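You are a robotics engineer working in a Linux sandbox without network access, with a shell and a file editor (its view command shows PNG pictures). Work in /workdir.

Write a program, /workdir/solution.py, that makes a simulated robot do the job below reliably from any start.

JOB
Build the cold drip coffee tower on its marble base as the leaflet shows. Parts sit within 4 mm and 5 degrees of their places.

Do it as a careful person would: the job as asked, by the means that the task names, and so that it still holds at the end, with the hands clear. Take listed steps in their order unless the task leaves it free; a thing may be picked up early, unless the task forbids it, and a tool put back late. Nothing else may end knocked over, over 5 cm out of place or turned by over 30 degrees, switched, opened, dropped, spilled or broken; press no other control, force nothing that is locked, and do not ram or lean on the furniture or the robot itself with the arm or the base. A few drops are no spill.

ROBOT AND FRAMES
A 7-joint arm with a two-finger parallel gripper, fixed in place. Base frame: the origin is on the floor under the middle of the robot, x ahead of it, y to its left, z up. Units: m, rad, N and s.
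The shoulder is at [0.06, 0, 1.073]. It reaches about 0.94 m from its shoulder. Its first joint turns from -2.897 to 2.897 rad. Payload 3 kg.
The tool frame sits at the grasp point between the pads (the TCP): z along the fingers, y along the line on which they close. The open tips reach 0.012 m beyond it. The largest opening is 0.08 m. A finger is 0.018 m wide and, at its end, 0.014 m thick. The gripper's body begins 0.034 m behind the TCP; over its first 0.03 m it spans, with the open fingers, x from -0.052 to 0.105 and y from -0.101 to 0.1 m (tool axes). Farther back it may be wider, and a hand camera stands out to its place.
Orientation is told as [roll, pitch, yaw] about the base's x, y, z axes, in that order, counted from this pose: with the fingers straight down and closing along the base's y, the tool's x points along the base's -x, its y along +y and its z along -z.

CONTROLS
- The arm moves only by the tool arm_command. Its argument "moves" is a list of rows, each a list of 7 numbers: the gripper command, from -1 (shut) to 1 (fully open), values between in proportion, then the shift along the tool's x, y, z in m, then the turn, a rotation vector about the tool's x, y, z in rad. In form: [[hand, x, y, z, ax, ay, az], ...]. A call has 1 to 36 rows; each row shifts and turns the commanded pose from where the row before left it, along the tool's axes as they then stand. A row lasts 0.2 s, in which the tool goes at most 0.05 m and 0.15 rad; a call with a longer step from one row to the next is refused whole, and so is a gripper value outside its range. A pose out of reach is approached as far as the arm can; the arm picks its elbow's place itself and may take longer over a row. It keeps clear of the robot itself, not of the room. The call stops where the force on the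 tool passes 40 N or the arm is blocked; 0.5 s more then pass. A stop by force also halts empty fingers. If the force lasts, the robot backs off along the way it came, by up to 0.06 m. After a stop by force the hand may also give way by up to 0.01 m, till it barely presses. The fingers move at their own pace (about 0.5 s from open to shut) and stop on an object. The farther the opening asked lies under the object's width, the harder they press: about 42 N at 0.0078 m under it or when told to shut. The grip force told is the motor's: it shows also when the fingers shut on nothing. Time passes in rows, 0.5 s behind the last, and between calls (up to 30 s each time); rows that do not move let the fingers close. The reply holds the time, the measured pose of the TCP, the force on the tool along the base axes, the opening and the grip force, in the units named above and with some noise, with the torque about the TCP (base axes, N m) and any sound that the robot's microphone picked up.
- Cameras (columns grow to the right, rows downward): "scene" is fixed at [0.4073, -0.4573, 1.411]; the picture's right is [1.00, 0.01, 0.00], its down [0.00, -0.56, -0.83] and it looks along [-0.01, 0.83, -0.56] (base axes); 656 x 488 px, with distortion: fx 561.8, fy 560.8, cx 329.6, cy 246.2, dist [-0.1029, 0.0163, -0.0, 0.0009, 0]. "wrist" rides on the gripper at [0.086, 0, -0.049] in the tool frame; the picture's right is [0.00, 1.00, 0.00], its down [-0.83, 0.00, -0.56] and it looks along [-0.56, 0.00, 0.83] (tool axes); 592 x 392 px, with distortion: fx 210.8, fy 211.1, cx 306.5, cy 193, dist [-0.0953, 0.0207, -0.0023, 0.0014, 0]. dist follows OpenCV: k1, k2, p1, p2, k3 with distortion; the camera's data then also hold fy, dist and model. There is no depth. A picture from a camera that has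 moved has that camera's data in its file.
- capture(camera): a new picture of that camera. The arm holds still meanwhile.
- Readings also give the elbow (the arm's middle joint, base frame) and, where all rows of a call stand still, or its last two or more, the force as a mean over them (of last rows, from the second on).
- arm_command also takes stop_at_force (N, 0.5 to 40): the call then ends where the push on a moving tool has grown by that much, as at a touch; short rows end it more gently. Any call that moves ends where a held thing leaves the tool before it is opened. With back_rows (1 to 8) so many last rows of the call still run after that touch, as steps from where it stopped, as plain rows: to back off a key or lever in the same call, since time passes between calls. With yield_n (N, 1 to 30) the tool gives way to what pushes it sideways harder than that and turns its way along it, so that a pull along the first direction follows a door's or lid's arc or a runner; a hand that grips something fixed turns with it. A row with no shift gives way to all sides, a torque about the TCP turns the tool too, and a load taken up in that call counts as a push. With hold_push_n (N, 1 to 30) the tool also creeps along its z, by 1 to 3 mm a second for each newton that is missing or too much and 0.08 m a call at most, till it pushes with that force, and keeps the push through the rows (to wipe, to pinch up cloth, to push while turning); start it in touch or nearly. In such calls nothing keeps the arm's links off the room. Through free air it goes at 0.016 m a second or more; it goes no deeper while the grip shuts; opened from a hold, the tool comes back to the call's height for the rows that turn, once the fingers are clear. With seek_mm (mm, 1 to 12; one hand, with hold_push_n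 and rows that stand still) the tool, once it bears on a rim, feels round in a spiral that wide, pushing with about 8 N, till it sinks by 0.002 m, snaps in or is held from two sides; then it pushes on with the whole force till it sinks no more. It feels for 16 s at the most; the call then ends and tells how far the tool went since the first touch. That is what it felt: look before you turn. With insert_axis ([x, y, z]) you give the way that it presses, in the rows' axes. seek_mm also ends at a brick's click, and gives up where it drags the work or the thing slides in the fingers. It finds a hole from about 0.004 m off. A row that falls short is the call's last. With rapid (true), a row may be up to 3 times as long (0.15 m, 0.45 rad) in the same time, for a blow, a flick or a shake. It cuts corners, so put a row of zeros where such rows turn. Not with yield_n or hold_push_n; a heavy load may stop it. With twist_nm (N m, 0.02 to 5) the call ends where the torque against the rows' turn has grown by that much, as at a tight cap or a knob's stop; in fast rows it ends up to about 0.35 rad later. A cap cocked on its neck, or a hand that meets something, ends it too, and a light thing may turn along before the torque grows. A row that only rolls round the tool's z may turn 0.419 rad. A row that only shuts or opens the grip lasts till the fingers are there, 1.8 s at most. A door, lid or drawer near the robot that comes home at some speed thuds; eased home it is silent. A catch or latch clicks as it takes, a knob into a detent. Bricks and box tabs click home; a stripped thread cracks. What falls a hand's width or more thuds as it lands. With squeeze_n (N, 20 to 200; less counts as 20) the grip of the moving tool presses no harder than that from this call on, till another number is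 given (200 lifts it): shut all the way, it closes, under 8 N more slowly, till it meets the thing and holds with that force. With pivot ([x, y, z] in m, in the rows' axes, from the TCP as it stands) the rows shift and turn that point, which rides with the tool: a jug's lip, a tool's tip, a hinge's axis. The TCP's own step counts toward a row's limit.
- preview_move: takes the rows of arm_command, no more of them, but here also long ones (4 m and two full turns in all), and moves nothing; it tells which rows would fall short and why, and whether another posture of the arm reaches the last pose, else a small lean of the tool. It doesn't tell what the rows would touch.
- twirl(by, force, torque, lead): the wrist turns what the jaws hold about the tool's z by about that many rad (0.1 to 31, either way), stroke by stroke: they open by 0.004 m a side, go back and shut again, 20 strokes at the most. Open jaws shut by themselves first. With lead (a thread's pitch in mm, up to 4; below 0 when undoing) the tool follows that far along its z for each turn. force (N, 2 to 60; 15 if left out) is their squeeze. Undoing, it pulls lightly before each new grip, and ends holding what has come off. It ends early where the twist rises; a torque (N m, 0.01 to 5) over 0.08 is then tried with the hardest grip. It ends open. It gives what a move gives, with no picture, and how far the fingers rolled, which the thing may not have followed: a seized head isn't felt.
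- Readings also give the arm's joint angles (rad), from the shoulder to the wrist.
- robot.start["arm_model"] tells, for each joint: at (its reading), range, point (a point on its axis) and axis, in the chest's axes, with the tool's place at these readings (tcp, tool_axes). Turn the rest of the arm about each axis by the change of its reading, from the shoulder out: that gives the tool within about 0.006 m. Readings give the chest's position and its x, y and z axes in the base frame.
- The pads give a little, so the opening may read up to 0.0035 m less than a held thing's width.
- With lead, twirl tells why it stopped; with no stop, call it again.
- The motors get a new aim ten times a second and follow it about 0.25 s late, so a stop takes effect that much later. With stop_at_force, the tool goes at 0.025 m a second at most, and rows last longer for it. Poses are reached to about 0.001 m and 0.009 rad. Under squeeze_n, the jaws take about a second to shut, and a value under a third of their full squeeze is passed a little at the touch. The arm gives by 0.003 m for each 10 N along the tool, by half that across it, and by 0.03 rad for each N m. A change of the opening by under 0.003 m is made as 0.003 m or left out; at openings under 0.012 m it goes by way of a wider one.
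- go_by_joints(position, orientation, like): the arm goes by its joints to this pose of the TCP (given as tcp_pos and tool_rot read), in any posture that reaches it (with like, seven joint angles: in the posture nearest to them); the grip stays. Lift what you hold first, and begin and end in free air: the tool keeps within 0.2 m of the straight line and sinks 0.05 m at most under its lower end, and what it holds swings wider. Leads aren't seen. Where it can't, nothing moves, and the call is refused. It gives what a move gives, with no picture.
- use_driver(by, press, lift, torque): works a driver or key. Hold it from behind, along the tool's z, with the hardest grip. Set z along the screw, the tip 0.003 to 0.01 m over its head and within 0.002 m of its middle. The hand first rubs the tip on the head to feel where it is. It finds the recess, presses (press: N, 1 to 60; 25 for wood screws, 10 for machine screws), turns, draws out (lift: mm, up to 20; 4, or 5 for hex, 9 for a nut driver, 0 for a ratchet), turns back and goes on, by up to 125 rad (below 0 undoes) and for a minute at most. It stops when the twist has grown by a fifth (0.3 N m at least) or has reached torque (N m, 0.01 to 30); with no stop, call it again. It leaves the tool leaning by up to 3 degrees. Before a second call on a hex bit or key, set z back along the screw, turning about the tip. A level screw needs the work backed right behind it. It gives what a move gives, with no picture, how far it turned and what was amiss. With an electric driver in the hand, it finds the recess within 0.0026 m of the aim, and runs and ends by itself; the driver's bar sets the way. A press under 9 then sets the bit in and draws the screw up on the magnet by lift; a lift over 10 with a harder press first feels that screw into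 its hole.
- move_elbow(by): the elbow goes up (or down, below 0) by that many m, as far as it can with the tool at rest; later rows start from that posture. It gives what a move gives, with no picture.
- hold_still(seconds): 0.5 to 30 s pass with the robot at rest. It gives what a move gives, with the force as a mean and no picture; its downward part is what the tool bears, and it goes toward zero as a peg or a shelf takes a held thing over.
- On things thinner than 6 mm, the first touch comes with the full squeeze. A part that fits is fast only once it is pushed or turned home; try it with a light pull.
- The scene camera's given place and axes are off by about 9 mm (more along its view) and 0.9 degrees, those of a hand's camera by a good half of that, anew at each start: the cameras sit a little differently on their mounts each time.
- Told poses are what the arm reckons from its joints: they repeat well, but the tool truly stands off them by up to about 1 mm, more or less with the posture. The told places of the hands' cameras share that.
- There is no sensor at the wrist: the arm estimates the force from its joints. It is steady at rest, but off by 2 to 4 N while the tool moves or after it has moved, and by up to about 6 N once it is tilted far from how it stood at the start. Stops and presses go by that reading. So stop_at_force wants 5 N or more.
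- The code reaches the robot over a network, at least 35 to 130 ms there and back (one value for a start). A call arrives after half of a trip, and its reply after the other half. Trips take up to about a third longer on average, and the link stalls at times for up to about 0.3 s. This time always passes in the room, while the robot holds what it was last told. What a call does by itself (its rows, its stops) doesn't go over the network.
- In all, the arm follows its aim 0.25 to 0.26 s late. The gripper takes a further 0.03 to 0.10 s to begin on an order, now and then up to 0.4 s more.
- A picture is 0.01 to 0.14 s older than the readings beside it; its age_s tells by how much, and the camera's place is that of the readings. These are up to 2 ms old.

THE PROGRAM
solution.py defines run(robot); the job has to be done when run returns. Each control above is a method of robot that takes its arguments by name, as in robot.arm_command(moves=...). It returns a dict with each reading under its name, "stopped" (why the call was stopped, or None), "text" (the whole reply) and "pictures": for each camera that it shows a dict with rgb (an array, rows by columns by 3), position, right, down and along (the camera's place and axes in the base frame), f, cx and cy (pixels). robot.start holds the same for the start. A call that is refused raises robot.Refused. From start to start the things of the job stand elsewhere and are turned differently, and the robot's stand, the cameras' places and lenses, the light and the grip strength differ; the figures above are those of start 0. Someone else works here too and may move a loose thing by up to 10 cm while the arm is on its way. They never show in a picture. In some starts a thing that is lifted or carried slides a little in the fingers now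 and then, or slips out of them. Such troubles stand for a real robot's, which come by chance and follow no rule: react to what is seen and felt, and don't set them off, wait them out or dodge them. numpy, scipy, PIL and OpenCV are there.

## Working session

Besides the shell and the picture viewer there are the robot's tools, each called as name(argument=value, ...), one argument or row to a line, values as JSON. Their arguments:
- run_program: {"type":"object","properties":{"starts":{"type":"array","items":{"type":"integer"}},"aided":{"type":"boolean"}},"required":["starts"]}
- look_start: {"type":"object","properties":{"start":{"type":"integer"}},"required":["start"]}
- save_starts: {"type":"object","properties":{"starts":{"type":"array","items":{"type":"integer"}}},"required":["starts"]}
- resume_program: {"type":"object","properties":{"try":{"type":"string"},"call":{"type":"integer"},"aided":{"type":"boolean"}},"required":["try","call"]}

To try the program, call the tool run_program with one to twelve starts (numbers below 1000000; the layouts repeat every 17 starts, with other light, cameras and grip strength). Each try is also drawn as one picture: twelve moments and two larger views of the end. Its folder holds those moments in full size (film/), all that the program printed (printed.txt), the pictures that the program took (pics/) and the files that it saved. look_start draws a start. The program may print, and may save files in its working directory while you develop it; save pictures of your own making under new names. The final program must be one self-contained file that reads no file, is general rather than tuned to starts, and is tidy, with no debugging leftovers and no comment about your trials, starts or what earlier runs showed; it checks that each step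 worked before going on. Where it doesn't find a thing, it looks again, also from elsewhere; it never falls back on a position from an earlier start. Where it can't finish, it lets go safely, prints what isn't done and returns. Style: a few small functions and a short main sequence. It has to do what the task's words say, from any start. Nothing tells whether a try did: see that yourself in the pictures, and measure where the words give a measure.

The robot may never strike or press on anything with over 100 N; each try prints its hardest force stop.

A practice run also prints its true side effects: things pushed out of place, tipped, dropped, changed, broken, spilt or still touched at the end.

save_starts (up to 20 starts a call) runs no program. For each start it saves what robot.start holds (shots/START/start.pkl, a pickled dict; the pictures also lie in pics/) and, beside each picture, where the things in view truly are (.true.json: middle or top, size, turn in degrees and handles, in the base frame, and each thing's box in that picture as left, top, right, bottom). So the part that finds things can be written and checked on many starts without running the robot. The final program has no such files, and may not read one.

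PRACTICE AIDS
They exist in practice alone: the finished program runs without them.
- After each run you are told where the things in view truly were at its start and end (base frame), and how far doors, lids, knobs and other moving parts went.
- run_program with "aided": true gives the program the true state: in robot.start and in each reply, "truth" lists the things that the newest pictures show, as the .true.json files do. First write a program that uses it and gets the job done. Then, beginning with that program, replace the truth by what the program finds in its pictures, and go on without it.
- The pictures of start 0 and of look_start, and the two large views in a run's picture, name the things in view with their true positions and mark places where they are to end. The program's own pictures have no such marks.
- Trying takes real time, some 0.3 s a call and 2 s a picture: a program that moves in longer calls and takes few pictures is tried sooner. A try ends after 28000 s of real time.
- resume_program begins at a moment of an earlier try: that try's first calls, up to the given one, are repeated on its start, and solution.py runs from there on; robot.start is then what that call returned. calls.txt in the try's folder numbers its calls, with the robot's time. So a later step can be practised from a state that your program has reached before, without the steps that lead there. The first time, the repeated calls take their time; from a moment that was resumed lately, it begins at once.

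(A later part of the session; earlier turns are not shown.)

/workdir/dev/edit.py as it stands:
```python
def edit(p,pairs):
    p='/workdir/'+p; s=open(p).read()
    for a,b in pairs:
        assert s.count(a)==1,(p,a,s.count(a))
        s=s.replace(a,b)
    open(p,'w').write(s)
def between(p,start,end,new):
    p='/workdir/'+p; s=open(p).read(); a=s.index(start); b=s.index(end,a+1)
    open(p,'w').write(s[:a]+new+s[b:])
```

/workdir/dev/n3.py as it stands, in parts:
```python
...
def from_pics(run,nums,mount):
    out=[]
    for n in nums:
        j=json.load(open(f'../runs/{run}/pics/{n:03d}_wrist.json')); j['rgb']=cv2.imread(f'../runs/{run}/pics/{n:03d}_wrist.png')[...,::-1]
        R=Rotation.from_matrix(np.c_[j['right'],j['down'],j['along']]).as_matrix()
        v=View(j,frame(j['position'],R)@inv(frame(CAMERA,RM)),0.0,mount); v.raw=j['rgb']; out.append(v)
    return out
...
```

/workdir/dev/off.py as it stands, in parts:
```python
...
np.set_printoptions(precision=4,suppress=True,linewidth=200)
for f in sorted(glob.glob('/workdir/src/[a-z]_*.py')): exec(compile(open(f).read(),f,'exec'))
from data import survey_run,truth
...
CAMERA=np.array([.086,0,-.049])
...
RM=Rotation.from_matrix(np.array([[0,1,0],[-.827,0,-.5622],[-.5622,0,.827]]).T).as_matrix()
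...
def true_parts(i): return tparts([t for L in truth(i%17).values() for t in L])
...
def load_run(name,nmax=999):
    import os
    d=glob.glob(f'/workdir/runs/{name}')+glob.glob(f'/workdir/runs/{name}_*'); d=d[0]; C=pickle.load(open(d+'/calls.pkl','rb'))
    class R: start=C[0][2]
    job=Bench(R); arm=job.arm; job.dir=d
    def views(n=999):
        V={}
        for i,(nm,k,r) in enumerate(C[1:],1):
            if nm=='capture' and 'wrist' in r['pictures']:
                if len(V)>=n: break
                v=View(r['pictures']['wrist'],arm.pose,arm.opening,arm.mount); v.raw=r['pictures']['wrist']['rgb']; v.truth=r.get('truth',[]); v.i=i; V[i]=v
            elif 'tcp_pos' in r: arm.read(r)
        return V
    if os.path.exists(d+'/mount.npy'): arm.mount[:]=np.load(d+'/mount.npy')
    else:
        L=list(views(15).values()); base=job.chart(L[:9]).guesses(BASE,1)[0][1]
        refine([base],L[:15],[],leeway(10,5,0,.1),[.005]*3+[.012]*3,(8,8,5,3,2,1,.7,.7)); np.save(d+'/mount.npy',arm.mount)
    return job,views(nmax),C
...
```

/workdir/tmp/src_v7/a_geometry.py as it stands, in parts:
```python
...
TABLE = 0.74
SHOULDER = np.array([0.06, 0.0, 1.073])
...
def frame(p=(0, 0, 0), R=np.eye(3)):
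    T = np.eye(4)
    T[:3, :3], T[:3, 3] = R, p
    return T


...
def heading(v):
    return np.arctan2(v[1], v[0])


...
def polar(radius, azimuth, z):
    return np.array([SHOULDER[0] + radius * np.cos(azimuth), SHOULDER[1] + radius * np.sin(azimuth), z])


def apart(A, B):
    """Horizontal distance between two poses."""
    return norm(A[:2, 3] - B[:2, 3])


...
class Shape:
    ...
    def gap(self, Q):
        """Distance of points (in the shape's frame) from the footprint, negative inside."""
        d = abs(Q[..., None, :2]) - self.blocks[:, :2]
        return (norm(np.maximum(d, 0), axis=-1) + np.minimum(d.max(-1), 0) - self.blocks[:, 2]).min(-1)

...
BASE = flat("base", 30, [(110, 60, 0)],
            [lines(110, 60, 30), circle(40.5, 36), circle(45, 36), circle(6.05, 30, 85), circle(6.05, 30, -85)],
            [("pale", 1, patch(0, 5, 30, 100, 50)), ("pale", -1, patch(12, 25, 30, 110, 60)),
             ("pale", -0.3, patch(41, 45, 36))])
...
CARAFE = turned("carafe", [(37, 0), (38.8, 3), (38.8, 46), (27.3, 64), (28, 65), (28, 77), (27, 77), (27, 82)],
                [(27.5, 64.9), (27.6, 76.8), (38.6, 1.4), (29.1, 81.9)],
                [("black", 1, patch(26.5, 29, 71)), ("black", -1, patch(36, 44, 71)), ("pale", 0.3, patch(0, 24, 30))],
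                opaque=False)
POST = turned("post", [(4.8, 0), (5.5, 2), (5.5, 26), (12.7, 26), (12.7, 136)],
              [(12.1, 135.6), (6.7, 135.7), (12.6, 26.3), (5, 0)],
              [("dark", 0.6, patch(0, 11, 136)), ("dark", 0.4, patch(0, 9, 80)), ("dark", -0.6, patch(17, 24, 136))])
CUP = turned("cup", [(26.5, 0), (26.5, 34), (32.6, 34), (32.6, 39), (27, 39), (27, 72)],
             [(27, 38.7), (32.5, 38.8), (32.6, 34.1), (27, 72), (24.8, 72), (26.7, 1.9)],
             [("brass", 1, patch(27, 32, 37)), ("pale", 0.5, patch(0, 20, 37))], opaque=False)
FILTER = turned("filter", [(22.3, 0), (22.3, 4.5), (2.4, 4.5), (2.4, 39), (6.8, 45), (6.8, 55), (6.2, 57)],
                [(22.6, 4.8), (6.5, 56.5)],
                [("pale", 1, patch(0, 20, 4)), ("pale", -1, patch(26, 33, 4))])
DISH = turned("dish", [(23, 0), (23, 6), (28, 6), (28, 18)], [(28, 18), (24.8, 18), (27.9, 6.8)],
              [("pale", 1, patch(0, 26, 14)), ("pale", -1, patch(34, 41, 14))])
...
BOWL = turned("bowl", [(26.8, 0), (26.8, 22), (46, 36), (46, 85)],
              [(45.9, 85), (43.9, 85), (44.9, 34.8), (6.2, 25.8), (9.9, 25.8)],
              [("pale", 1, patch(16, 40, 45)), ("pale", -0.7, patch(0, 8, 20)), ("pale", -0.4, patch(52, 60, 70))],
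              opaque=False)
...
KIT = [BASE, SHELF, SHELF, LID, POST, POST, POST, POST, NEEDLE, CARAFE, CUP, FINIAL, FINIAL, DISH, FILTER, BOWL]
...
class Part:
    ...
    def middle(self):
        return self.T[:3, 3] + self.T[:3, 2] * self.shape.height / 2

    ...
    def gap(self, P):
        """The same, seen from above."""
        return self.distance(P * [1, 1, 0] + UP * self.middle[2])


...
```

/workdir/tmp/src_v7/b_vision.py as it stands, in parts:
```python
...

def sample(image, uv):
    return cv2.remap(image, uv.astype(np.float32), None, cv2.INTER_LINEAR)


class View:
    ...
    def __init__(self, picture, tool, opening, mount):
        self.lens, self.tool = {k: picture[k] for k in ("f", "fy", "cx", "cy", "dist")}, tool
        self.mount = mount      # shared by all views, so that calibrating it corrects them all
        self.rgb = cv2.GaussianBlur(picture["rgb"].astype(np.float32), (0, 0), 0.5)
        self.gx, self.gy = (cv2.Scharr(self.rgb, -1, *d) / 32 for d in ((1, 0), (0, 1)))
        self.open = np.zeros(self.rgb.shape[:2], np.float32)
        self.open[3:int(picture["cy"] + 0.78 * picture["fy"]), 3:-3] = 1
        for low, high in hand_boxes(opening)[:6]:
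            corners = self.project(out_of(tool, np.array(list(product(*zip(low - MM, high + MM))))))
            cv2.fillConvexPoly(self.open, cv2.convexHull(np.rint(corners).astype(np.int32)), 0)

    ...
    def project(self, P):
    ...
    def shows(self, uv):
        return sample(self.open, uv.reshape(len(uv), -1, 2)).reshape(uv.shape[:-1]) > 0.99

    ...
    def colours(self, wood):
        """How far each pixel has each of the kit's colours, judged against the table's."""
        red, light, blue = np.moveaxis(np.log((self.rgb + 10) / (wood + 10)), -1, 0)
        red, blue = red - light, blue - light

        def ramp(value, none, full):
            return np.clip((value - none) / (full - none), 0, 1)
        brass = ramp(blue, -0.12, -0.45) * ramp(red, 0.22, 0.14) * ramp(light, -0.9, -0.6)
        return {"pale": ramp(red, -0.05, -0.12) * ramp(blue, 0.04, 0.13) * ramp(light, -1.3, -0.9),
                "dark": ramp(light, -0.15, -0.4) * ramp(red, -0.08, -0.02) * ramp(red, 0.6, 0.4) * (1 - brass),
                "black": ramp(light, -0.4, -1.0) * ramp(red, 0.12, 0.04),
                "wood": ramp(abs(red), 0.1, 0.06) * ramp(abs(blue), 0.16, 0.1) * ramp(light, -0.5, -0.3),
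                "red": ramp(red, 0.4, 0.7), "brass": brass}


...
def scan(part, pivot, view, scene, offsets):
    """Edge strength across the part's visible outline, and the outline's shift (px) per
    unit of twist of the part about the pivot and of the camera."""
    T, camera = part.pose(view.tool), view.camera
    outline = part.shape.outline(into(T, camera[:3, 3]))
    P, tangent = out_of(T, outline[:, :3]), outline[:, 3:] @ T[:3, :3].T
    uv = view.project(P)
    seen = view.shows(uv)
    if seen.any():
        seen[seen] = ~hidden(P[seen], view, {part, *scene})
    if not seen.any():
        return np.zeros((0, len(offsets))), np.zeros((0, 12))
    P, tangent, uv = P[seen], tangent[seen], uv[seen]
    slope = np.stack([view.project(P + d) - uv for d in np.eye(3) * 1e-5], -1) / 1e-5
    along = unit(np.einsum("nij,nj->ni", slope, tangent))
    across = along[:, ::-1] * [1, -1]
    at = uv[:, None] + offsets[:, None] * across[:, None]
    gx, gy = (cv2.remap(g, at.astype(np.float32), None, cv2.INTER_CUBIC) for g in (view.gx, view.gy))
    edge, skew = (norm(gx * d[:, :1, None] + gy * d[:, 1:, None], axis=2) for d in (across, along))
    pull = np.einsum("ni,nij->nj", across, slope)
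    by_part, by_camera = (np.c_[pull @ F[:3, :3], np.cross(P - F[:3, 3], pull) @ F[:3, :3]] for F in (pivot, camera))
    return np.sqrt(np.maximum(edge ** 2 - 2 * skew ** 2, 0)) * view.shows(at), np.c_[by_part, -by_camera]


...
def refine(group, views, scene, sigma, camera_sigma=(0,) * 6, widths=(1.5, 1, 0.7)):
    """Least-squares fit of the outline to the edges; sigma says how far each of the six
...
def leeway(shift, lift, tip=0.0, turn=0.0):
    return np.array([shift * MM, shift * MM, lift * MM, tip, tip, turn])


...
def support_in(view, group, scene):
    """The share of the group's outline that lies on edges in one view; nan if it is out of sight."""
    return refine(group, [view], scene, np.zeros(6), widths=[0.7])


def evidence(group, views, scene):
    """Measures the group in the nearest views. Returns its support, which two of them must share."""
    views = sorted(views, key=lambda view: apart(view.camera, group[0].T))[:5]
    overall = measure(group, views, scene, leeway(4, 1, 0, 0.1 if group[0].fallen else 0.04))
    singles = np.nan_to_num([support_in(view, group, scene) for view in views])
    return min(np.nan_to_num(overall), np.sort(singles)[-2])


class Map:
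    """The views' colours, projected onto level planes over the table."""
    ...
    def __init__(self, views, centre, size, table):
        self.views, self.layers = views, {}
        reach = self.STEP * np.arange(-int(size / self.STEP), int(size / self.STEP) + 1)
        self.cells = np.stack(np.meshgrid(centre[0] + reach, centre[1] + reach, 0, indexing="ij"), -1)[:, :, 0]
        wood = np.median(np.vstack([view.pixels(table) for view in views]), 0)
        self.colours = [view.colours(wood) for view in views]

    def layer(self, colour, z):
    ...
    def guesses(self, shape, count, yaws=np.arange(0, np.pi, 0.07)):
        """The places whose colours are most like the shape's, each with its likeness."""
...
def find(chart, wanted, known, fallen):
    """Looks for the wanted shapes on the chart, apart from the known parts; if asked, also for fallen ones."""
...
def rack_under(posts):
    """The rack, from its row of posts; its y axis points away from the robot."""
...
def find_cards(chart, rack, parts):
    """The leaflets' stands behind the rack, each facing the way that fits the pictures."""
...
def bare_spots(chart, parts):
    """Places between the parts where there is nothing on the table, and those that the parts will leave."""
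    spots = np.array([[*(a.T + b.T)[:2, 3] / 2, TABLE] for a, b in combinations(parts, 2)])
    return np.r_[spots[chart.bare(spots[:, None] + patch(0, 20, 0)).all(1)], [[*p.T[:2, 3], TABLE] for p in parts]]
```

View /workdir/tmp/p1.png

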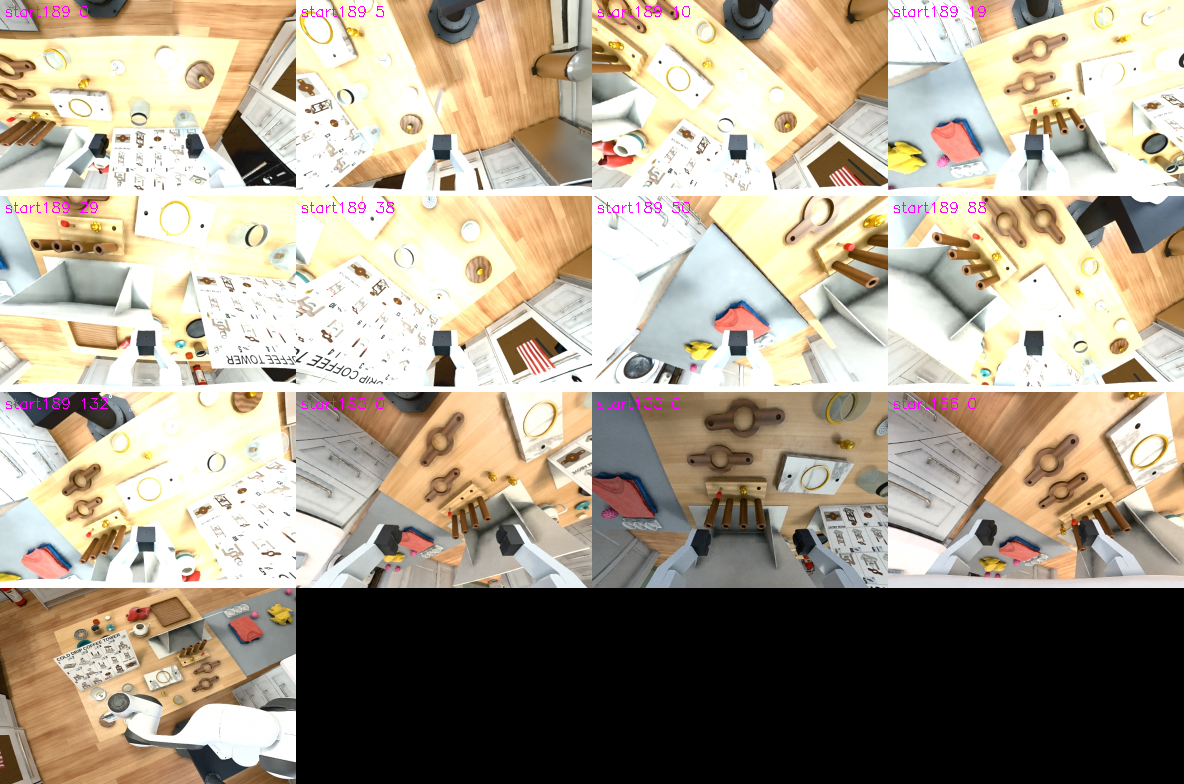

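save_starts(
  starts=[1019,1020,1021,1022,1023,1024,1025,1026,1027,1028,1029,1030,1031,1032,1033,1034,1035,1036,1037,1038],
)

```text
shots/1019: start.pkl, pics/000_scene.true.json, pics/000_wrist.true.json
shots/1020: start.pkl, pics/000_scene.true.json, pics/000_wrist.true.json
shots/1021: start.pkl, pics/000_scene.true.json, pics/000_wrist.true.json
shots/1022: start.pkl, pics/000_scene.true.json, pics/000_wrist.true.json
shots/1023: start.pkl, pics/000_scene.true.json, pics/000_wrist.true.json
shots/1024: start.pkl, pics/000_scene.true.json, pics/000_wrist.true.json
shots/1025: start.pkl, pics/000_scene.true.json, pics/000_wrist.true.json
shots/1026: start.pkl, pics/000_scene.true.json, pics/000_wrist.true.json
shots/1027: start.pkl, pics/000_scene.true.json, pics/000_wrist.true.json
shots/1028: start.pkl, pics/000_scene.true.json, pics/000_wrist.true.json
shots/1029: start.pkl, pics/000_scene.true.json, pics/000_wrist.true.json
shots/1030: start.pkl, pics/000_scene.true.json, pics/000_wrist.true.json
shots/1031: start.pkl, pics/000_scene.true.json, pics/000_wrist.true.json
shots/1032: start.pkl, pics/000_scene.true.json, pics/000_wrist.true.json
shots/1033: start.pkl, pics/000_scene.true.json, pics/000_wrist.true.json
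shots/1034: start.pkl, pics/000_scene.true.json, pics/000_wrist.true.json
shots/1035: start.pkl, pics/000_scene.true.json, pics/000_wrist.true.json
shots/1036: start.pkl, pics/000_scene.true.json, pics/000_wrist.true.json
shots/1037: start.pkl, pics/000_scene.true.json, pics/000_wrist.true.json
shots/1038: start.pkl, pics/000_scene.true.json, pics/000_wrist.true.json
```

save_starts(
  starts=[1039,1040,1041,1042,1043,1044,1045,1046,1047,1048,1049,1050,1051,1052,1053,1054,1055,1056,1057,1058],
)

```text
shots/1039: start.pkl, pics/000_scene.true.json, pics/000_wrist.true.json
shots/1040: start.pkl, pics/000_scene.true.json, pics/000_wrist.true.json
shots/1041: start.pkl, pics/000_scene.true.json, pics/000_wrist.true.json
shots/1042: start.pkl, pics/000_scene.true.json, pics/000_wrist.true.json
shots/1043: start.pkl, pics/000_scene.true.json, pics/000_wrist.true.json
shots/1044: start.pkl, pics/000_scene.true.json, pics/000_wrist.true.json
shots/1045: start.pkl, pics/000_scene.true.json, pics/000_wrist.true.json
shots/1046: start.pkl, pics/000_scene.true.json, pics/000_wrist.true.json
shots/1047: start.pkl, pics/000_scene.true.json, pics/000_wrist.true.json
shots/1048: start.pkl, pics/000_scene.true.json, pics/000_wrist.true.json
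shots/1049: start.pkl, pics/000_scene.true.json, pics/000_wrist.true.json
shots/1050: start.pkl, pics/000_scene.true.json, pics/000_wrist.true.json
shots/1051: start.pkl, pics/000_scene.true.json, pics/000_wrist.true.json
shots/1052: start.pkl, pics/000_scene.true.json, pics/000_wrist.true.json
shots/1053: start.pkl, pics/000_scene.true.json, pics/000_wrist.true.json
shots/1054: start.pkl, pics/000_scene.true.json, pics/000_wrist.true.json
shots/1055: start.pkl, pics/000_scene.true.json, pics/000_wrist.true.json
shots/1056: start.pkl, pics/000_scene.true.json, pics/000_wrist.true.json
shots/1057: start.pkl, pics/000_scene.true.json, pics/000_wrist.true.json
shots/1058: start.pkl, pics/000_scene.true.json, pics/000_wrist.true.json
```

save_starts(
  starts=[1059,1060,1061,1062,1063,1064,1065,1066,1067,1068,1069,1070,1071,1072,1073,1074,1075,1076,1077,1078],
)

```text
shots/1059: start.pkl, pics/000_scene.true.json, pics/000_wrist.true.json
shots/1060: start.pkl, pics/000_scene.true.json, pics/000_wrist.true.json
shots/1061: start.pkl, pics/000_scene.true.json, pics/000_wrist.true.json
shots/1062: start.pkl, pics/000_scene.true.json, pics/000_wrist.true.json
shots/1063: start.pkl, pics/000_scene.true.json, pics/000_wrist.true.json
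shots/1064: start.pkl, pics/000_scene.true.json, pics/000_wrist.true.json
shots/1065: start.pkl, pics/000_scene.true.json, pics/000_wrist.true.json
shots/1066: start.pkl, pics/000_scene.true.json, pics/000_wrist.true.json
shots/1067: start.pkl, pics/000_scene.true.json, pics/000_wrist.true.json
shots/1068: start.pkl, pics/000_scene.true.json, pics/000_wrist.true.json
shots/1069: start.pkl, pics/000_scene.true.json, pics/000_wrist.true.json
shots/1070: start.pkl, pics/000_scene.true.json, pics/000_wrist.true.json
shots/1071: start.pkl, pics/000_scene.true.json, pics/000_wrist.true.json
shots/1072: start.pkl, pics/000_scene.true.json, pics/000_wrist.true.json
shots/1073: start.pkl, pics/000_scene.true.json, pics/000_wrist.true.json
shots/1074: start.pkl, pics/000_scene.true.json, pics/000_wrist.true.json
shots/1075: start.pkl, pics/000_scene.true.json, pics/000_wrist.true.json
shots/1076: start.pkl, pics/000_scene.true.json, pics/000_wrist.true.json
shots/1077: start.pkl, pics/000_scene.true.json, pics/000_wrist.true.json
shots/1078: start.pkl, pics/000_scene.true.json, pics/000_wrist.true.json
```

save_starts(
  starts=[1079,1080,1081,1082,1083,1084,1085,1086,1087,1088,1089,1090,1091,1092,1093,1094,1095,1096,1097,1098],
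)

```text
shots/1079: start.pkl, pics/000_scene.true.json, pics/000_wrist.true.json
shots/1080: start.pkl, pics/000_scene.true.json, pics/000_wrist.true.json
shots/1081: start.pkl, pics/000_scene.true.json, pics/000_wrist.true.json
shots/1082: start.pkl, pics/000_scene.true.json, pics/000_wrist.true.json
shots/1083: start.pkl, pics/000_scene.true.json, pics/000_wrist.true.json
shots/1084: start.pkl, pics/000_scene.true.json, pics/000_wrist.true.json
shots/1085: start.pkl, pics/000_scene.true.json, pics/000_wrist.true.json
shots/1086: start.pkl, pics/000_scene.true.json, pics/000_wrist.true.json
shots/1087: start.pkl, pics/000_scene.true.json, pics/000_wrist.true.json
shots/1088: start.pkl, pics/000_scene.true.json, pics/000_wrist.true.json
shots/1089: start.pkl, pics/000_scene.true.json, pics/000_wrist.true.json
shots/1090: start.pkl, pics/000_scene.true.json, pics/000_wrist.true.json
shots/1091: start.pkl, pics/000_scene.true.json, pics/000_wrist.true.json
shots/1092: start.pkl, pics/000_scene.true.json, pics/000_wrist.true.json
shots/1093: start.pkl, pics/000_scene.true.json, pics/000_wrist.true.json
shots/1094: start.pkl, pics/000_scene.true.json, pics/000_wrist.true.json
shots/1095: start.pkl, pics/000_scene.true.json, pics/000_wrist.true.json
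shots/1096: start.pkl, pics/000_scene.true.json, pics/000_wrist.true.json
shots/1097: start.pkl, pics/000_scene.true.json, pics/000_wrist.true.json
shots/1098: start.pkl, pics/000_scene.true.json, pics/000_wrist.true.json
```

save_starts(
  starts=[1099,1100,1101,1102,1103,1104,1105,1106,1107,1108,1109,1110,1111,1112,1113,1114,1115,1116,1117,1118],
)

```text
shots/1099: start.pkl, pics/000_scene.true.json, pics/000_wrist.true.json
shots/1100: start.pkl, pics/000_scene.true.json, pics/000_wrist.true.json
shots/1101: start.pkl, pics/000_scene.true.json, pics/000_wrist.true.json
shots/1102: start.pkl, pics/000_scene.true.json, pics/000_wrist.true.json
shots/1103: start.pkl, pics/000_scene.true.json, pics/000_wrist.true.json
shots/1104: start.pkl, pics/000_scene.true.json, pics/000_wrist.true.json
shots/1105: start.pkl, pics/000_scene.true.json, pics/000_wrist.true.json
shots/1106: start.pkl, pics/000_scene.true.json, pics/000_wrist.true.json
shots/1107: start.pkl, pics/000_scene.true.json, pics/000_wrist.true.json
shots/1108: start.pkl, pics/000_scene.true.json, pics/000_wrist.true.json
shots/1109: start.pkl, pics/000_scene.true.json, pics/000_wrist.true.json
shots/1110: start.pkl, pics/000_scene.true.json, pics/000_wrist.true.json
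shots/1111: start.pkl, pics/000_scene.true.json, pics/000_wrist.true.json
shots/1112: start.pkl, pics/000_scene.true.json, pics/000_wrist.true.json
shots/1113: start.pkl, pics/000_scene.true.json, pics/000_wrist.true.json
shots/1114: start.pkl, pics/000_scene.true.json, pics/000_wrist.true.json
shots/1115: start.pkl, pics/000_scene.true.json, pics/000_wrist.true.json
shots/1116: start.pkl, pics/000_scene.true.json, pics/000_wrist.true.json
shots/1117: start.pkl, pics/000_scene.true.json, pics/000_wrist.true.json
shots/1118: start.pkl, pics/000_scene.true.json, pics/000_wrist.true.json
```

```bash
cd /workdir/dev && cat > p4.py <<'E'
import cv2,glob,numpy as np,collections
R={}
for f in glob.glob('../shots/*/pics/000_wrist.png')+glob.glob('../runs/*_start*/pics/000_wrist.png'):
    n=int(f.split('/')[2].split('start')[-1]); 
    if n in R: continue
    im=cv2.imread(f); s=cv2.imread(f.replace('wrist','scene'))
    R[n]=(im.mean(),np.median(im),np.percentile(im,95),(im[...,1]>252).mean(),s.mean(),f)
L=collections.defaultdict(list)
for n,r in R.items(): L[n%17].append((round(r[0]),n))
print(len(R))
for k in range(17): print(k,' '.join(f'{b}' for b,n in sorted(L[k])), '| max at',max(L[k])[1],'min at',min(L[k])[1])
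o=sorted(R,key=lambda n:R[n][0]); print([(n,round(R[n][0]),round(R[n][3],2)) for n in o[:6]+o[-10:]])
ims=[]
for n in o[:6]+o[-10:]:
    im=cv2.resize(cv2.imread(R[n][5]),(296,196),interpolation=cv2.INTER_AREA); cv2.putText(im,str(n),(4,16),0,.5,(255,0,255),1); ims.append(im)
cv2.imwrite('../tmp/p1.png',np.vstack([np.hstack(ims[i:i+4]) for i in range(0,len(ims),4)]))
E
python3 p4.py
```

```text
243
0 123 123 129 135 136 140 142 142 145 147 149 149 150 152 156 169 | max at 1003 min at 1037
1 122 128 138 141 142 145 146 150 153 154 155 157 161 161 180 | max at 1072 min at 120
2 120 130 133 137 137 138 138 148 149 153 156 157 161 177 194 | max at 189 min at 155
3 124 125 128 131 138 139 141 148 150 151 156 158 170 174 | max at 1074 min at 122
4 122 124 127 131 133 137 139 145 147 150 154 158 166 169 170 | max at 38 min at 1041
5 118 119 130 135 138 138 139 142 143 147 151 153 154 155 161 163 168 | max at 22 min at 1025
6 112 112 121 129 137 137 139 140 141 142 151 153 166 169 | max at 142 min at 6
7 128 132 137 140 142 144 146 149 151 156 156 158 163 172 | max at 1010 min at 1095
8 125 133 135 139 139 142 145 146 147 157 157 158 161 162 | max at 1113 min at 8
9 115 121 133 136 136 144 151 156 156 159 167 167 170 171 | max at 1080 min at 1114
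10 120 138 138 140 144 150 151 155 156 163 163 164 169 178 | max at 10 min at 61
11 128 129 135 141 142 142 155 157 162 163 168 171 171 | max at 1099 min at 1031
12 118 124 127 133 135 136 139 139 141 147 150 150 152 | max at 1100 min at 1015
13 112 125 134 134 138 142 142 144 147 152 159 170 170 | max at 166 min at 149
14 105 120 126 134 138 138 139 141 144 151 156 157 165 177 | max at 1102 min at 1068
15 118 134 136 139 150 152 153 154 155 159 159 169 172 173 | max at 151 min at 1103
16 107 118 118 123 132 141 142 144 144 148 149 153 153 158 | max at 1087 min at 1036
[(1068, 105, np.float64(0.0)), (1036, 107, np.float64(0.0)), (1060, 112, np.float64(0.0)), (6, 112, np.float64(0.0)), (149, 112, np.float64(0.0)), (1114, 115, np.float64(0.0)), (1080, 171, np.float64(0.13)), (1010, 172, np.float64(0.06)), (15, 172, np.float64(0.1)), (151, 173, np.float64(0.1)), (1074, 174, np.float64(0.04)), (1102, 177, np.float64(0.11)), (1056, 177, np.float64(0.1)), (10, 178, np.float64(0.04)), (1072, 180, np.float64(0.11)), (189, 194, np.float64(0.37))]
```

View /workdir/tmp/p1.png

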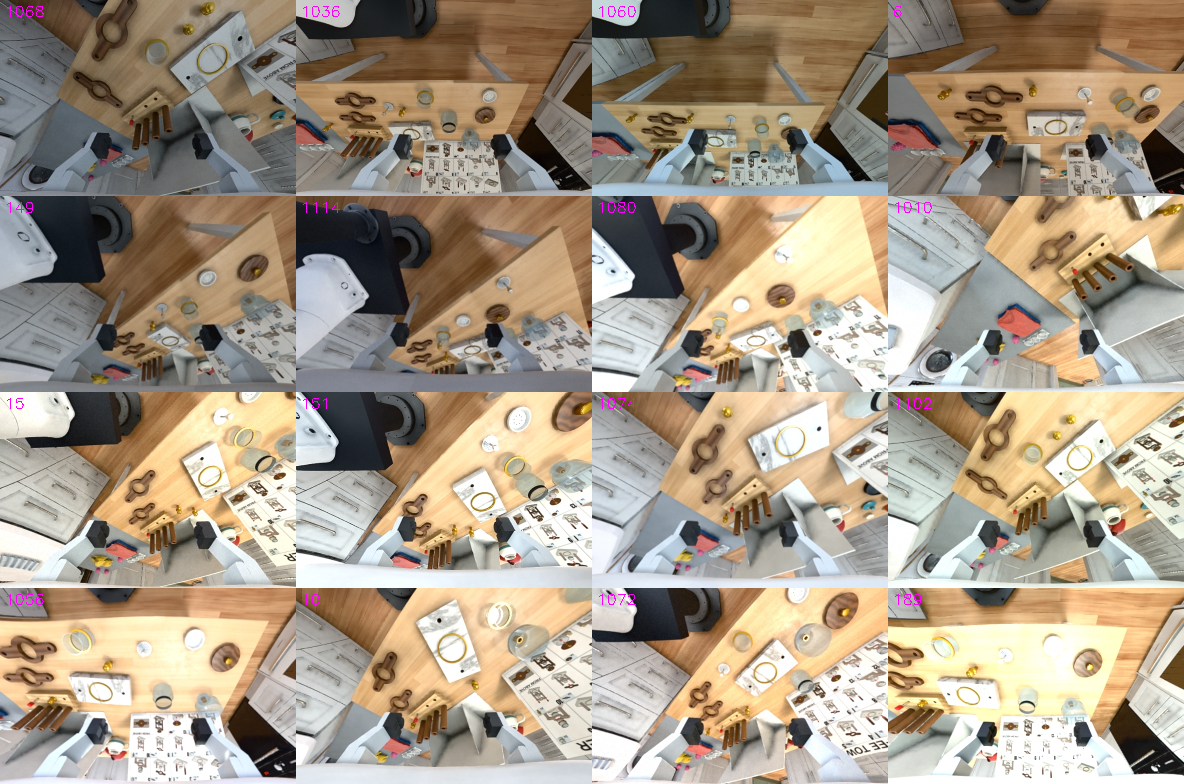

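```bash
cd /workdir && python3 - <<'E'
import sys; sys.path.insert(0,'dev')
from edit import edit
edit('src/b_vision.py',[("""        red, light, blue = np.moveaxis(np.log((self.rgb + 10) / (wood + 10)), -1, 0)
        red, blue = red - light, blue - light
""","""        red, light, blue = np.moveaxis(np.log((self.rgb + 10) / (wood + 10)), -1, 0)
        full_red, full_green, white = np.moveaxis(self.rgb > FULL, -1, 0)       # these may be brighter than they read
        light = np.where(full_green & ~white, np.maximum(light, blue), light)
        red, blue = red - light, blue - light
        red = np.where(full_red, np.maximum(red, -np.maximum(blue, 0)), red)
"""),
("""        self.colours = [view.colours(wood) for view in views]
""","""        wood = np.where(wood > FULL, np.maximum(wood, wood[2] * WOOD), wood)
        self.colours = [view.colours(wood) for view in views]
"""),
("""def sample(image, uv):""","""FULL = 248                          # a colour channel above this is washed out
WOOD = np.array([1.5, 1.3, 1.0])    # the proportions of red, green and blue in light wood


def sample(image, uv):""")])
E
cd dev && cat > p1.py <<'E'
from n3 import *
run='037_start189'
nums=sorted(int(f.split('/')[-1][:-10]) for f in glob.glob(f'../runs/{run}/pics/*_wrist.png')); nums=[n for n in nums if n]
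mount=frame(CAMERA,RM); L=from_pics(run,nums,mount)
az=np.median([heading(v.tool[:3,3]-SHOULDER) for v in L[:9]])
table=np.array([[polar(r,az+a,TABLE) for a in np.arange(-.6,.6,.02)] for r in np.arange(.42,.7,.01)])
TP=true_parts(189)
for vs in (L[:9],L[15:24],L[24:33]):
    c=Map(vs,polar(.6,az,0),.66,table)
    print([(round(float(l),2),np.round(p.T[:2,3],2),round(np.degrees(heading(p.T[:,0])))) for l,p in c.guesses(BASE,3)])
c=Map(L[:9],polar(.6,az,0),.66,table)
ims=[cv2.cvtColor(np.clip(c.layer(k,0.012)*255,0,255).astype(np.uint8)[100:330,:400],cv2.COLOR_GRAY2BGR) for k in('pale','wood','dark','brass','black','red')]
cv2.imwrite('../tmp/p1.png',np.vstack([np.hstack(ims[:3]),np.hstack(ims[3:])]))
base=c.guesses(BASE,1)[0][1]
print('cal',refine([base],L[:9]+L[15:33],[],leeway(10,5,0,.1),[.005]*3+[.012]*3,(8,8,5,3,2,1,.7,.7)),base.T[:3,3])
for vs in (L[:9],L[15:24],L[24:33]):
    c=Map(vs,polar(.6,az,0),.66,table)
    F=find(c,KIT[1:],[base],False)
    print([(p.shape.name,round(1000*min(apart(p.T,t.T) for t in TP if t.shape is p.shape))) for p in F])
    posts=[p for p in F if p.shape is POST]
    print([(p.shape.name,p.T[:2,3]) for p in find_cards(c,rack_under(posts),F+[base])[::4]], len(bare_spots(c,F)))
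E
OMP_NUM_THREADS=1 timeout 500 python3 p1.py
```

```text
[(0.66, array([0.57, 0.12]), 84), (0.22, array([ 0.49, -0.4 ]), 0), (0.21, array([0.56, 0.03]), 80)]
[(0.58, array([0.57, 0.12]), 84), (0.25, array([ 0.42, -0.4 ]), 0), (0.21, array([0.57, 0.03]), 92)]
[(0.69, array([0.56, 0.11]), 84), (0.24, array([ 0.53, -0.39]), 0), (0.2, array([0.51, 0.03]), 36)]
cal 0.3398724538597963 [0.5625 0.1216 0.7403]
[('needle', 1), ('filter', 1), ('lid', 1), ('shelf', 0), ('shelf', 0), ('post', 1), ('finial', 1), ('post', 1), ('finial', 1), ('post', 1), ('post', 1), ('cup', 1), ('carafe', 0)]
[("card's foot", array([0.8   , 0.4301])), ("card's foot", array([ 0.7995, -0.2142]))] 36
[('lid', 1), ('post', 1), ('finial', 1), ('filter', 0), ('shelf', 1), ('shelf', 0), ('needle', 1), ('finial', 1), ('post', 1), ('post', 1), ('dish', 1), ('cup', 1), ('post', 27), ('carafe', 1)]
[("card's foot", array([0.7999, 0.425 ])), ("card's foot", array([ 0.7998, -0.2148]))] 42
[('needle', 1), ('finial', 0), ('shelf', 1), ('lid', 0), ('filter', 1), ('shelf', 1), ('post', 1), ('finial', 1), ('post', 2), ('post', 2), ('post', 1), ('cup', 1), ('carafe', 1)]
[("card's foot", array([0.7999, 0.4261])), ("card's foot", array([ 0.7992, -0.2153]))] 32
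```

View /workdir/tmp/p1.png

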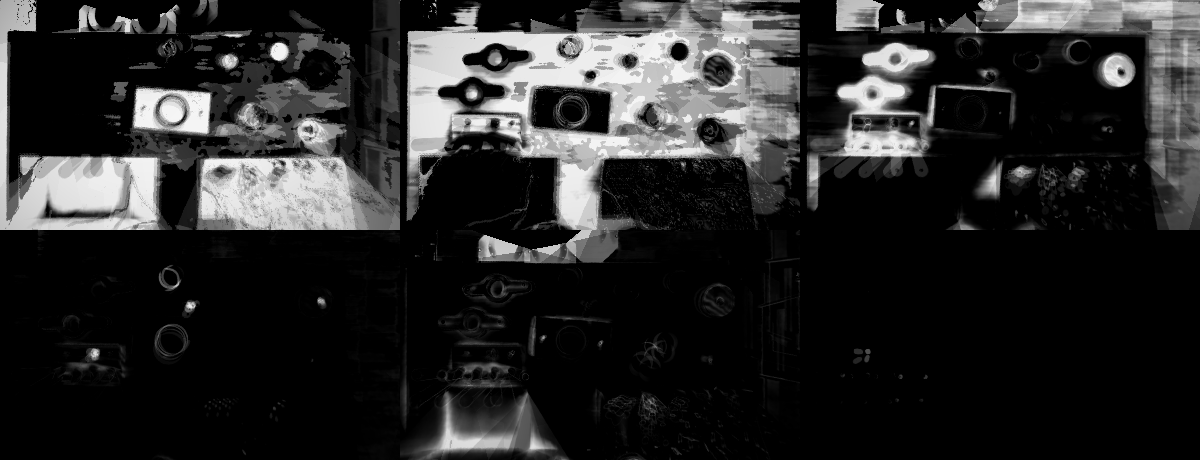

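```bash
cd /workdir/dev && cat > p5.py <<'E'
from n3 import *
run='037_start189'
nums=sorted(int(f.split('/')[-1][:-10]) for f in glob.glob(f'../runs/{run}/pics/*_wrist.png')); nums=[n for n in nums if n]
mount=frame(CAMERA,RM); L=from_pics(run,nums,mount)
az=np.median([heading(v.tool[:3,3]-SHOULDER) for v in L[:9]])
table=np.array([[polar(r,az+a,TABLE) for a in np.arange(-.6,.6,.02)] for r in np.arange(.42,.7,.01)])
TP=true_parts(189)
c=Map(L[:9],polar(.6,az,0),.66,table); base=c.guesses(BASE,1)[0][1]
print('cal',refine([base],L[:9]+L[15:33],[],leeway(10,5,0,.1),[.005]*3+[.012]*3,(8,8,5,3,2,1,.7,.7)),base.T[:3,3])
ims=[]
for vs in (L[:9],L[15:24],L[24:33]):
    c=Map(vs,polar(.6,az,0),.66,table)
    for sh in (DISH,BOWL,CUP,CARAFE,FILTER):
        t=[p for p in TP if p.shape is sh][0]; G=c.guesses(sh,30); k=int(np.argmin([apart(g[1].T,t.T) for g in G])); l,p=G[k]
        d0=apart(p.T,t.T); e=evidence([p],vs,[base])
        print(sh.name,'rank',k,'like %.2f off %.0f ev %.2f -> %.0f'%(l,d0*1000,e,apart(p.T,t.T)*1000),np.round([support_in(v,[t],[]) for v in sorted(vs,key=lambda v:apart(v.camera,t.T))[:5]],2))
        if sh in(DISH,BOWL):
            for v in sorted(vs,key=lambda v:apart(v.camera,t.T))[:2]:
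                u=v.project(t.middle[None])[0].astype(int); x0,y0=np.clip(u-40,0,[592-80,392-80])
                ims.append(cv2.resize(v.raw[y0:y0+80,x0:x0+80,::-1],None,fx=3,fy=3,interpolation=cv2.INTER_CUBIC))
cv2.imwrite('../tmp/p1.png',np.vstack([np.hstack(ims[i:i+4]) for i in range(0,12,4)]))
E
OMP_NUM_THREADS=1 timeout 500 python3 p5.py
```

```text
cal 0.3398724538597963 [0.5625 0.1216 0.7403]
dish rank 0 like 0.84 off 2 ev 0.23 -> 1 [0.24 0.2  0.2  0.11 0.15]
bowl rank 0 like 0.39 off 2 ev 0.18 -> 2 [0.1  0.17 0.2  0.14 0.2 ]
cup rank 4 like 0.35 off 1 ev 0.38 -> 1 [0.46 0.33  nan 0.25  nan]
carafe rank 1 like 0.35 off 1 ev 0.34 -> 0 [0.33 0.3  0.2  0.19 0.15]
filter rank 0 like 0.89 off 2 ev 0.42 -> 1 [0.18 0.51 0.41 0.25 0.34]
dish rank 0 like 0.79 off 4 ev 0.27 -> 1 [0.19 0.2  0.15 0.19 0.18]
bowl rank 1 like 0.37 off 7 ev 0.18 -> 2 [0.13 0.14 0.17 0.23 0.12]
cup rank 0 like 0.46 off 1 ev 0.31 -> 1 [0.39 0.32  nan 0.19  nan]
carafe rank 0 like 0.34 off 2 ev 0.36 -> 1 [0.32 0.2  0.3   nan 0.25]
filter rank 0 like 0.88 off 3 ev 0.39 -> 0 [0.29 0.32 0.45  nan 0.33]
dish rank 0 like 0.77 off 2 ev 0.22 -> 0 [0.27 0.22  nan 0.18 0.14]
bowl rank 3 like 0.36 off 2 ev 0.18 -> 3 [0.17 0.2  0.12  nan 0.15]
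cup rank 0 like 0.53 off 1 ev 0.38 -> 1 [0.34 0.42 0.22  nan 0.35]
carafe rank 4 like 0.28 off 1 ev 0.34 -> 1 [0.3  0.06 0.19 0.31 0.35]
filter rank 0 like 0.87 off 2 ev 0.36 -> 1 [0.25 0.27 0.42 0.41  nan]
```

View /workdir/tmp/p1.png

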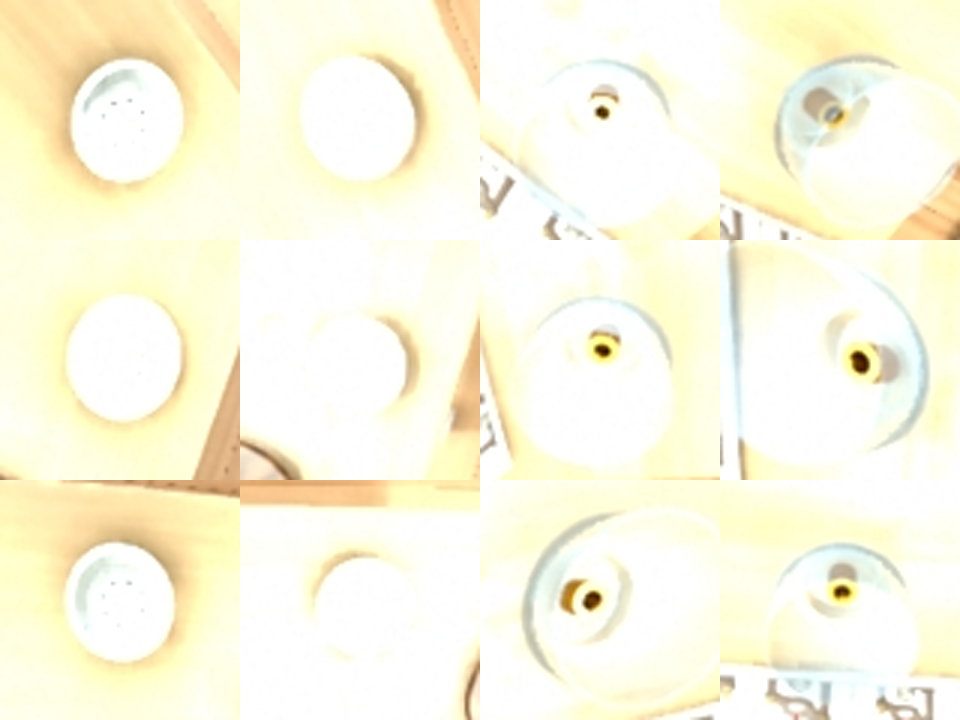

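```bash
cd /workdir && python3 - <<'E'
import sys; sys.path.insert(0,'dev')
from edit import edit
edit('src/b_vision.py',[("""        self.open = np.zeros(self.rgb.shape[:2], np.float32)
""","""        self.glare = cv2.erode((self.rgb > FULL).all(-1).astype(np.float32), np.ones((3, 3)))      # shows no edges
        self.open = np.zeros(self.rgb.shape[:2], np.float32)
"""),
("""    seen = view.shows(uv)
    if seen.any():
        seen[seen] = ~hidden""","""    seen = view.shows(uv) & (sample(view.glare, uv[None])[0] < 1)
    if seen.any():
        seen[seen] = ~hidden""")])
edit('dev/off.py',[("for f in sorted(glob.glob('/workdir/src/[a-z]_*.py'))","import os\nfor f in sorted(glob.glob(os.environ.get('SRC','/workdir/src')+'/[a-z]_*.py'))")])
E
cd dev && OMP_NUM_THREADS=1 timeout 500 python3 p5.py; cat > p6.py <<'E'
# first-survey regression: p6.py out.txt run...
from n3 import *
for run in sys.argv[1:]:
    n=int(run.split('start')[1]); TP=true_parts(n)
    nums=sorted(int(f.split('/')[-1][:-10]) for f in glob.glob(f'../runs/{run}/pics/*_wrist.png')); nums=[k for k in nums if k][:15]
    mount=frame(CAMERA,RM); L=from_pics(run,nums,mount); az=np.median([heading(v.tool[:3,3]-SHOULDER) for v in L[:9]])
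    table=np.array([[polar(r,az+a,TABLE) for a in np.arange(-.6,.6,.02)] for r in np.arange(.42,.7,.01)])
    G=Map(L[:9],polar(.6,az,0),.66,table).guesses(BASE,2); base=G[0][1]
    s=refine([base],L,[],leeway(10,5,0,.1),[.005]*3+[.012]*3,(8,8,5,3,2,1,.7,.7))
    c=Map(L[:9],polar(.6,az,0),.66,table); F=find(c,KIT[1:],[base],False)
    err=[min(apart(p.T,t.T) for t in TP if t.shape is p.shape)*1000 for p in F]
    # margin: true vs best false score per shape
    worst=[]
    for sh in dict.fromkeys(KIT[1:]):
        tr,fa=[],[0]
        for l,p in c.guesses(sh,3*KIT.count(sh)+3):
            e=evidence([p],c.views,[base]); d=min(apart(p.T,t.T) for t in TP if t.shape is sh)
            if d<.005: tr.append(e)
            elif all(o.gap(p.middle)>sh.blocks[0,2]/2 for o in F+[base]): fa.append(e)
        worst.append((min(tr,default=0),max(fa),sh.name))
    posts=[p for p in F if p.shape is POST]; cards=find_cards(c,rack_under(posts),F+[base])[::4]
    print(run,'base %.2f/%.2f cal %.2f'%(G[0][0],G[1][0] if len(G)>1 else 0,s),'found',len(F),'err %.1f'%max(err),'mintrue %.2f %s'%min((w[0],w[2]) for w in worst),'maxfalse %.2f %s'%max((w[1],w[2]) for w in worst),'cards',len(cards),'spots',len(bare_spots(c,F)),flush=True)
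E
R="023_start114 027_start129 032_start151 035_start166 032_start150 036_start175 034_start160 037_start185 035_start167 022_start101 036_start184 037_start192"
(SRC=/workdir/tmp/src_v7 OMP_NUM_THREADS=1 timeout 500 python3 p6.py $R > ../tmp/old.txt 2>&1 &) ; OMP_NUM_THREADS=1 timeout 500 python3 p6.py $R > ../tmp/new.txt 2>&1; sleep 8; paste -d'\n' ../tmp/old.txt ../tmp/new.txt
```

```text
cal 0.3668030837024465 [0.5624 0.1216 0.7402]
dish rank 0 like 0.84 off 2 ev 0.27 -> 1 [0.25 0.24 0.22 0.17 0.18]
bowl rank 0 like 0.39 off 2 ev 0.22 -> 1 [0.15 0.18 0.22 0.14 0.22]
cup rank 4 like 0.35 off 1 ev 0.38 -> 1 [0.47 0.33  nan 0.25  nan]
carafe rank 1 like 0.35 off 1 ev 0.35 -> 0 [0.33 0.31 0.22 0.18 0.15]
filter rank 0 like 0.89 off 2 ev 0.46 -> 0 [0.31 0.52 0.41 0.26 0.33]
dish rank 0 like 0.78 off 4 ev 0.30 -> 1 [0.22 0.29 0.15 0.2  0.2 ]
bowl rank 1 like 0.37 off 4 ev 0.22 -> 2 [0.15 0.17 0.23 0.26 0.15]
cup rank 0 like 0.46 off 1 ev 0.31 -> 1 [0.38 0.32  nan 0.18  nan]
carafe rank 0 like 0.34 off 2 ev 0.39 -> 1 [0.34 0.26 0.31  nan 0.26]
filter rank 0 like 0.87 off 3 ev 0.42 -> 0 [0.36 0.37 0.45  nan 0.32]
dish rank 0 like 0.77 off 2 ev 0.26 -> 0 [0.27 0.36  nan 0.21 0.18]
bowl rank 2 like 0.36 off 2 ev 0.20 -> 3 [0.18 0.21 0.17  nan 0.16]
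cup rank 0 like 0.53 off 1 ev 0.38 -> 1 [0.35 0.42 0.23  nan 0.36]
carafe rank 4 like 0.28 off 1 ev 0.35 -> 1 [0.31 0.06 0.22 0.31 0.38]
filter rank 0 like 0.87 off 2 ev 0.41 -> 1 [0.32 0.34 0.43 0.41  nan]
023_start114 base 0.71/0.25 cal 0.65 found 15 err 1.1 mintrue 0.37 bowl maxfalse 0.19 dish cards 2 spots 39
023_start114 base 0.77/0.25 cal 0.65 found 15 err 1.1 mintrue 0.37 bowl maxfalse 0.19 filter cards 2 spots 41
027_start129 base 0.56/0.22 cal 0.60 found 15 err 0.8 mintrue 0.33 bowl maxfalse 0.18 needle cards 2 spots 45
027_start129 base 0.69/0.19 cal 0.60 found 15 err 0.8 mintrue 0.33 bowl maxfalse 0.18 needle cards 2 spots 50
032_start151 base 0.63/0.25 cal 0.69 found 15 err 1.4 mintrue 0.35 bowl maxfalse 0.18 filter cards 2 spots 53
032_start151 base 0.62/0.24 cal 0.69 found 15 err 1.4 mintrue 0.35 bowl maxfalse 0.19 filter cards 2 spots 55
035_start166 base 0.63/0.27 cal 0.63 found 15 err 1.3 mintrue 0.33 bowl maxfalse 0.23 post cards 2 spots 56
035_start166 base 0.56/0.25 cal 0.63 found 15 err 1.3 mintrue 0.33 bowl maxfalse 0.23 post cards 2 spots 59
032_start150 base 0.46/0.21 cal 0.49 found 15 err 1.8 mintrue 0.30 bowl maxfalse 0.21 post cards 2 spots 66
032_start150 base 0.47/0.23 cal 0.49 found 15 err 1.9 mintrue 0.30 bowl maxfalse 0.21 post cards 2 spots 67
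036_start175 base 0.65/0.30 cal 0.65 found 15 err 1.3 mintrue 0.29 filter maxfalse 0.18 dish cards 2 spots 41
036_start175 base 0.52/0.24 cal 0.65 found 15 err 1.3 mintrue 0.29 filter maxfalse 0.18 dish cards 2 spots 43
034_start160 base 0.60/0.32 cal 0.67 found 15 err 1.0 mintrue 0.34 bowl maxfalse 0.24 filter cards 2 spots 46
034_start160 base 0.60/0.27 cal 0.67 found 15 err 1.0 mintrue 0.34 bowl maxfalse 0.24 filter cards 2 spots 48
037_start185 base 0.63/0.26 cal 0.65 found 15 err 1.8 mintrue 0.31 bowl maxfalse 0.22 needle cards 2 spots 55
037_start185 base 0.53/0.24 cal 0.65 found 15 err 1.8 mintrue 0.31 bowl maxfalse 0.22 needle cards 2 spots 59
035_start167 base 0.41/0.20 cal 0.65 found 15 err 1.4 mintrue 0.35 bowl maxfalse 0.20 filter cards 2 spots 68
035_start167 base 0.50/0.20 cal 0.65 found 15 err 1.4 mintrue 0.35 bowl maxfalse 0.17 filter cards 2 spots 70
022_start101 base 0.75/0.31 cal 0.58 found 15 err 0.8 mintrue 0.30 bowl maxfalse 0.27 filter cards 2 spots 57
022_start101 base 0.58/0.31 cal 0.58 found 15 err 0.8 mintrue 0.30 bowl maxfalse 0.27 filter cards 2 spots 57
036_start184 base 0.48/0.22 cal 0.63 found 15 err 1.9 mintrue 0.29 bowl maxfalse 0.16 finial cards 2 spots 71
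036_start184 base 0.48/0.22 cal 0.63 found 15 err 1.9 mintrue 0.29 bowl maxfalse 0.16 finial cards 2 spots 71
037_start192 base 0.64/0.33 cal 0.71 found 15 err 1.1 mintrue 0.34 filter maxfalse 0.18 dish cards 2 spots 42
037_start192 base 0.64/0.33 cal 0.71 found 15 err 1.1 mintrue 0.34 filter maxfalse 0.18 dish cards 2 spots 42
```

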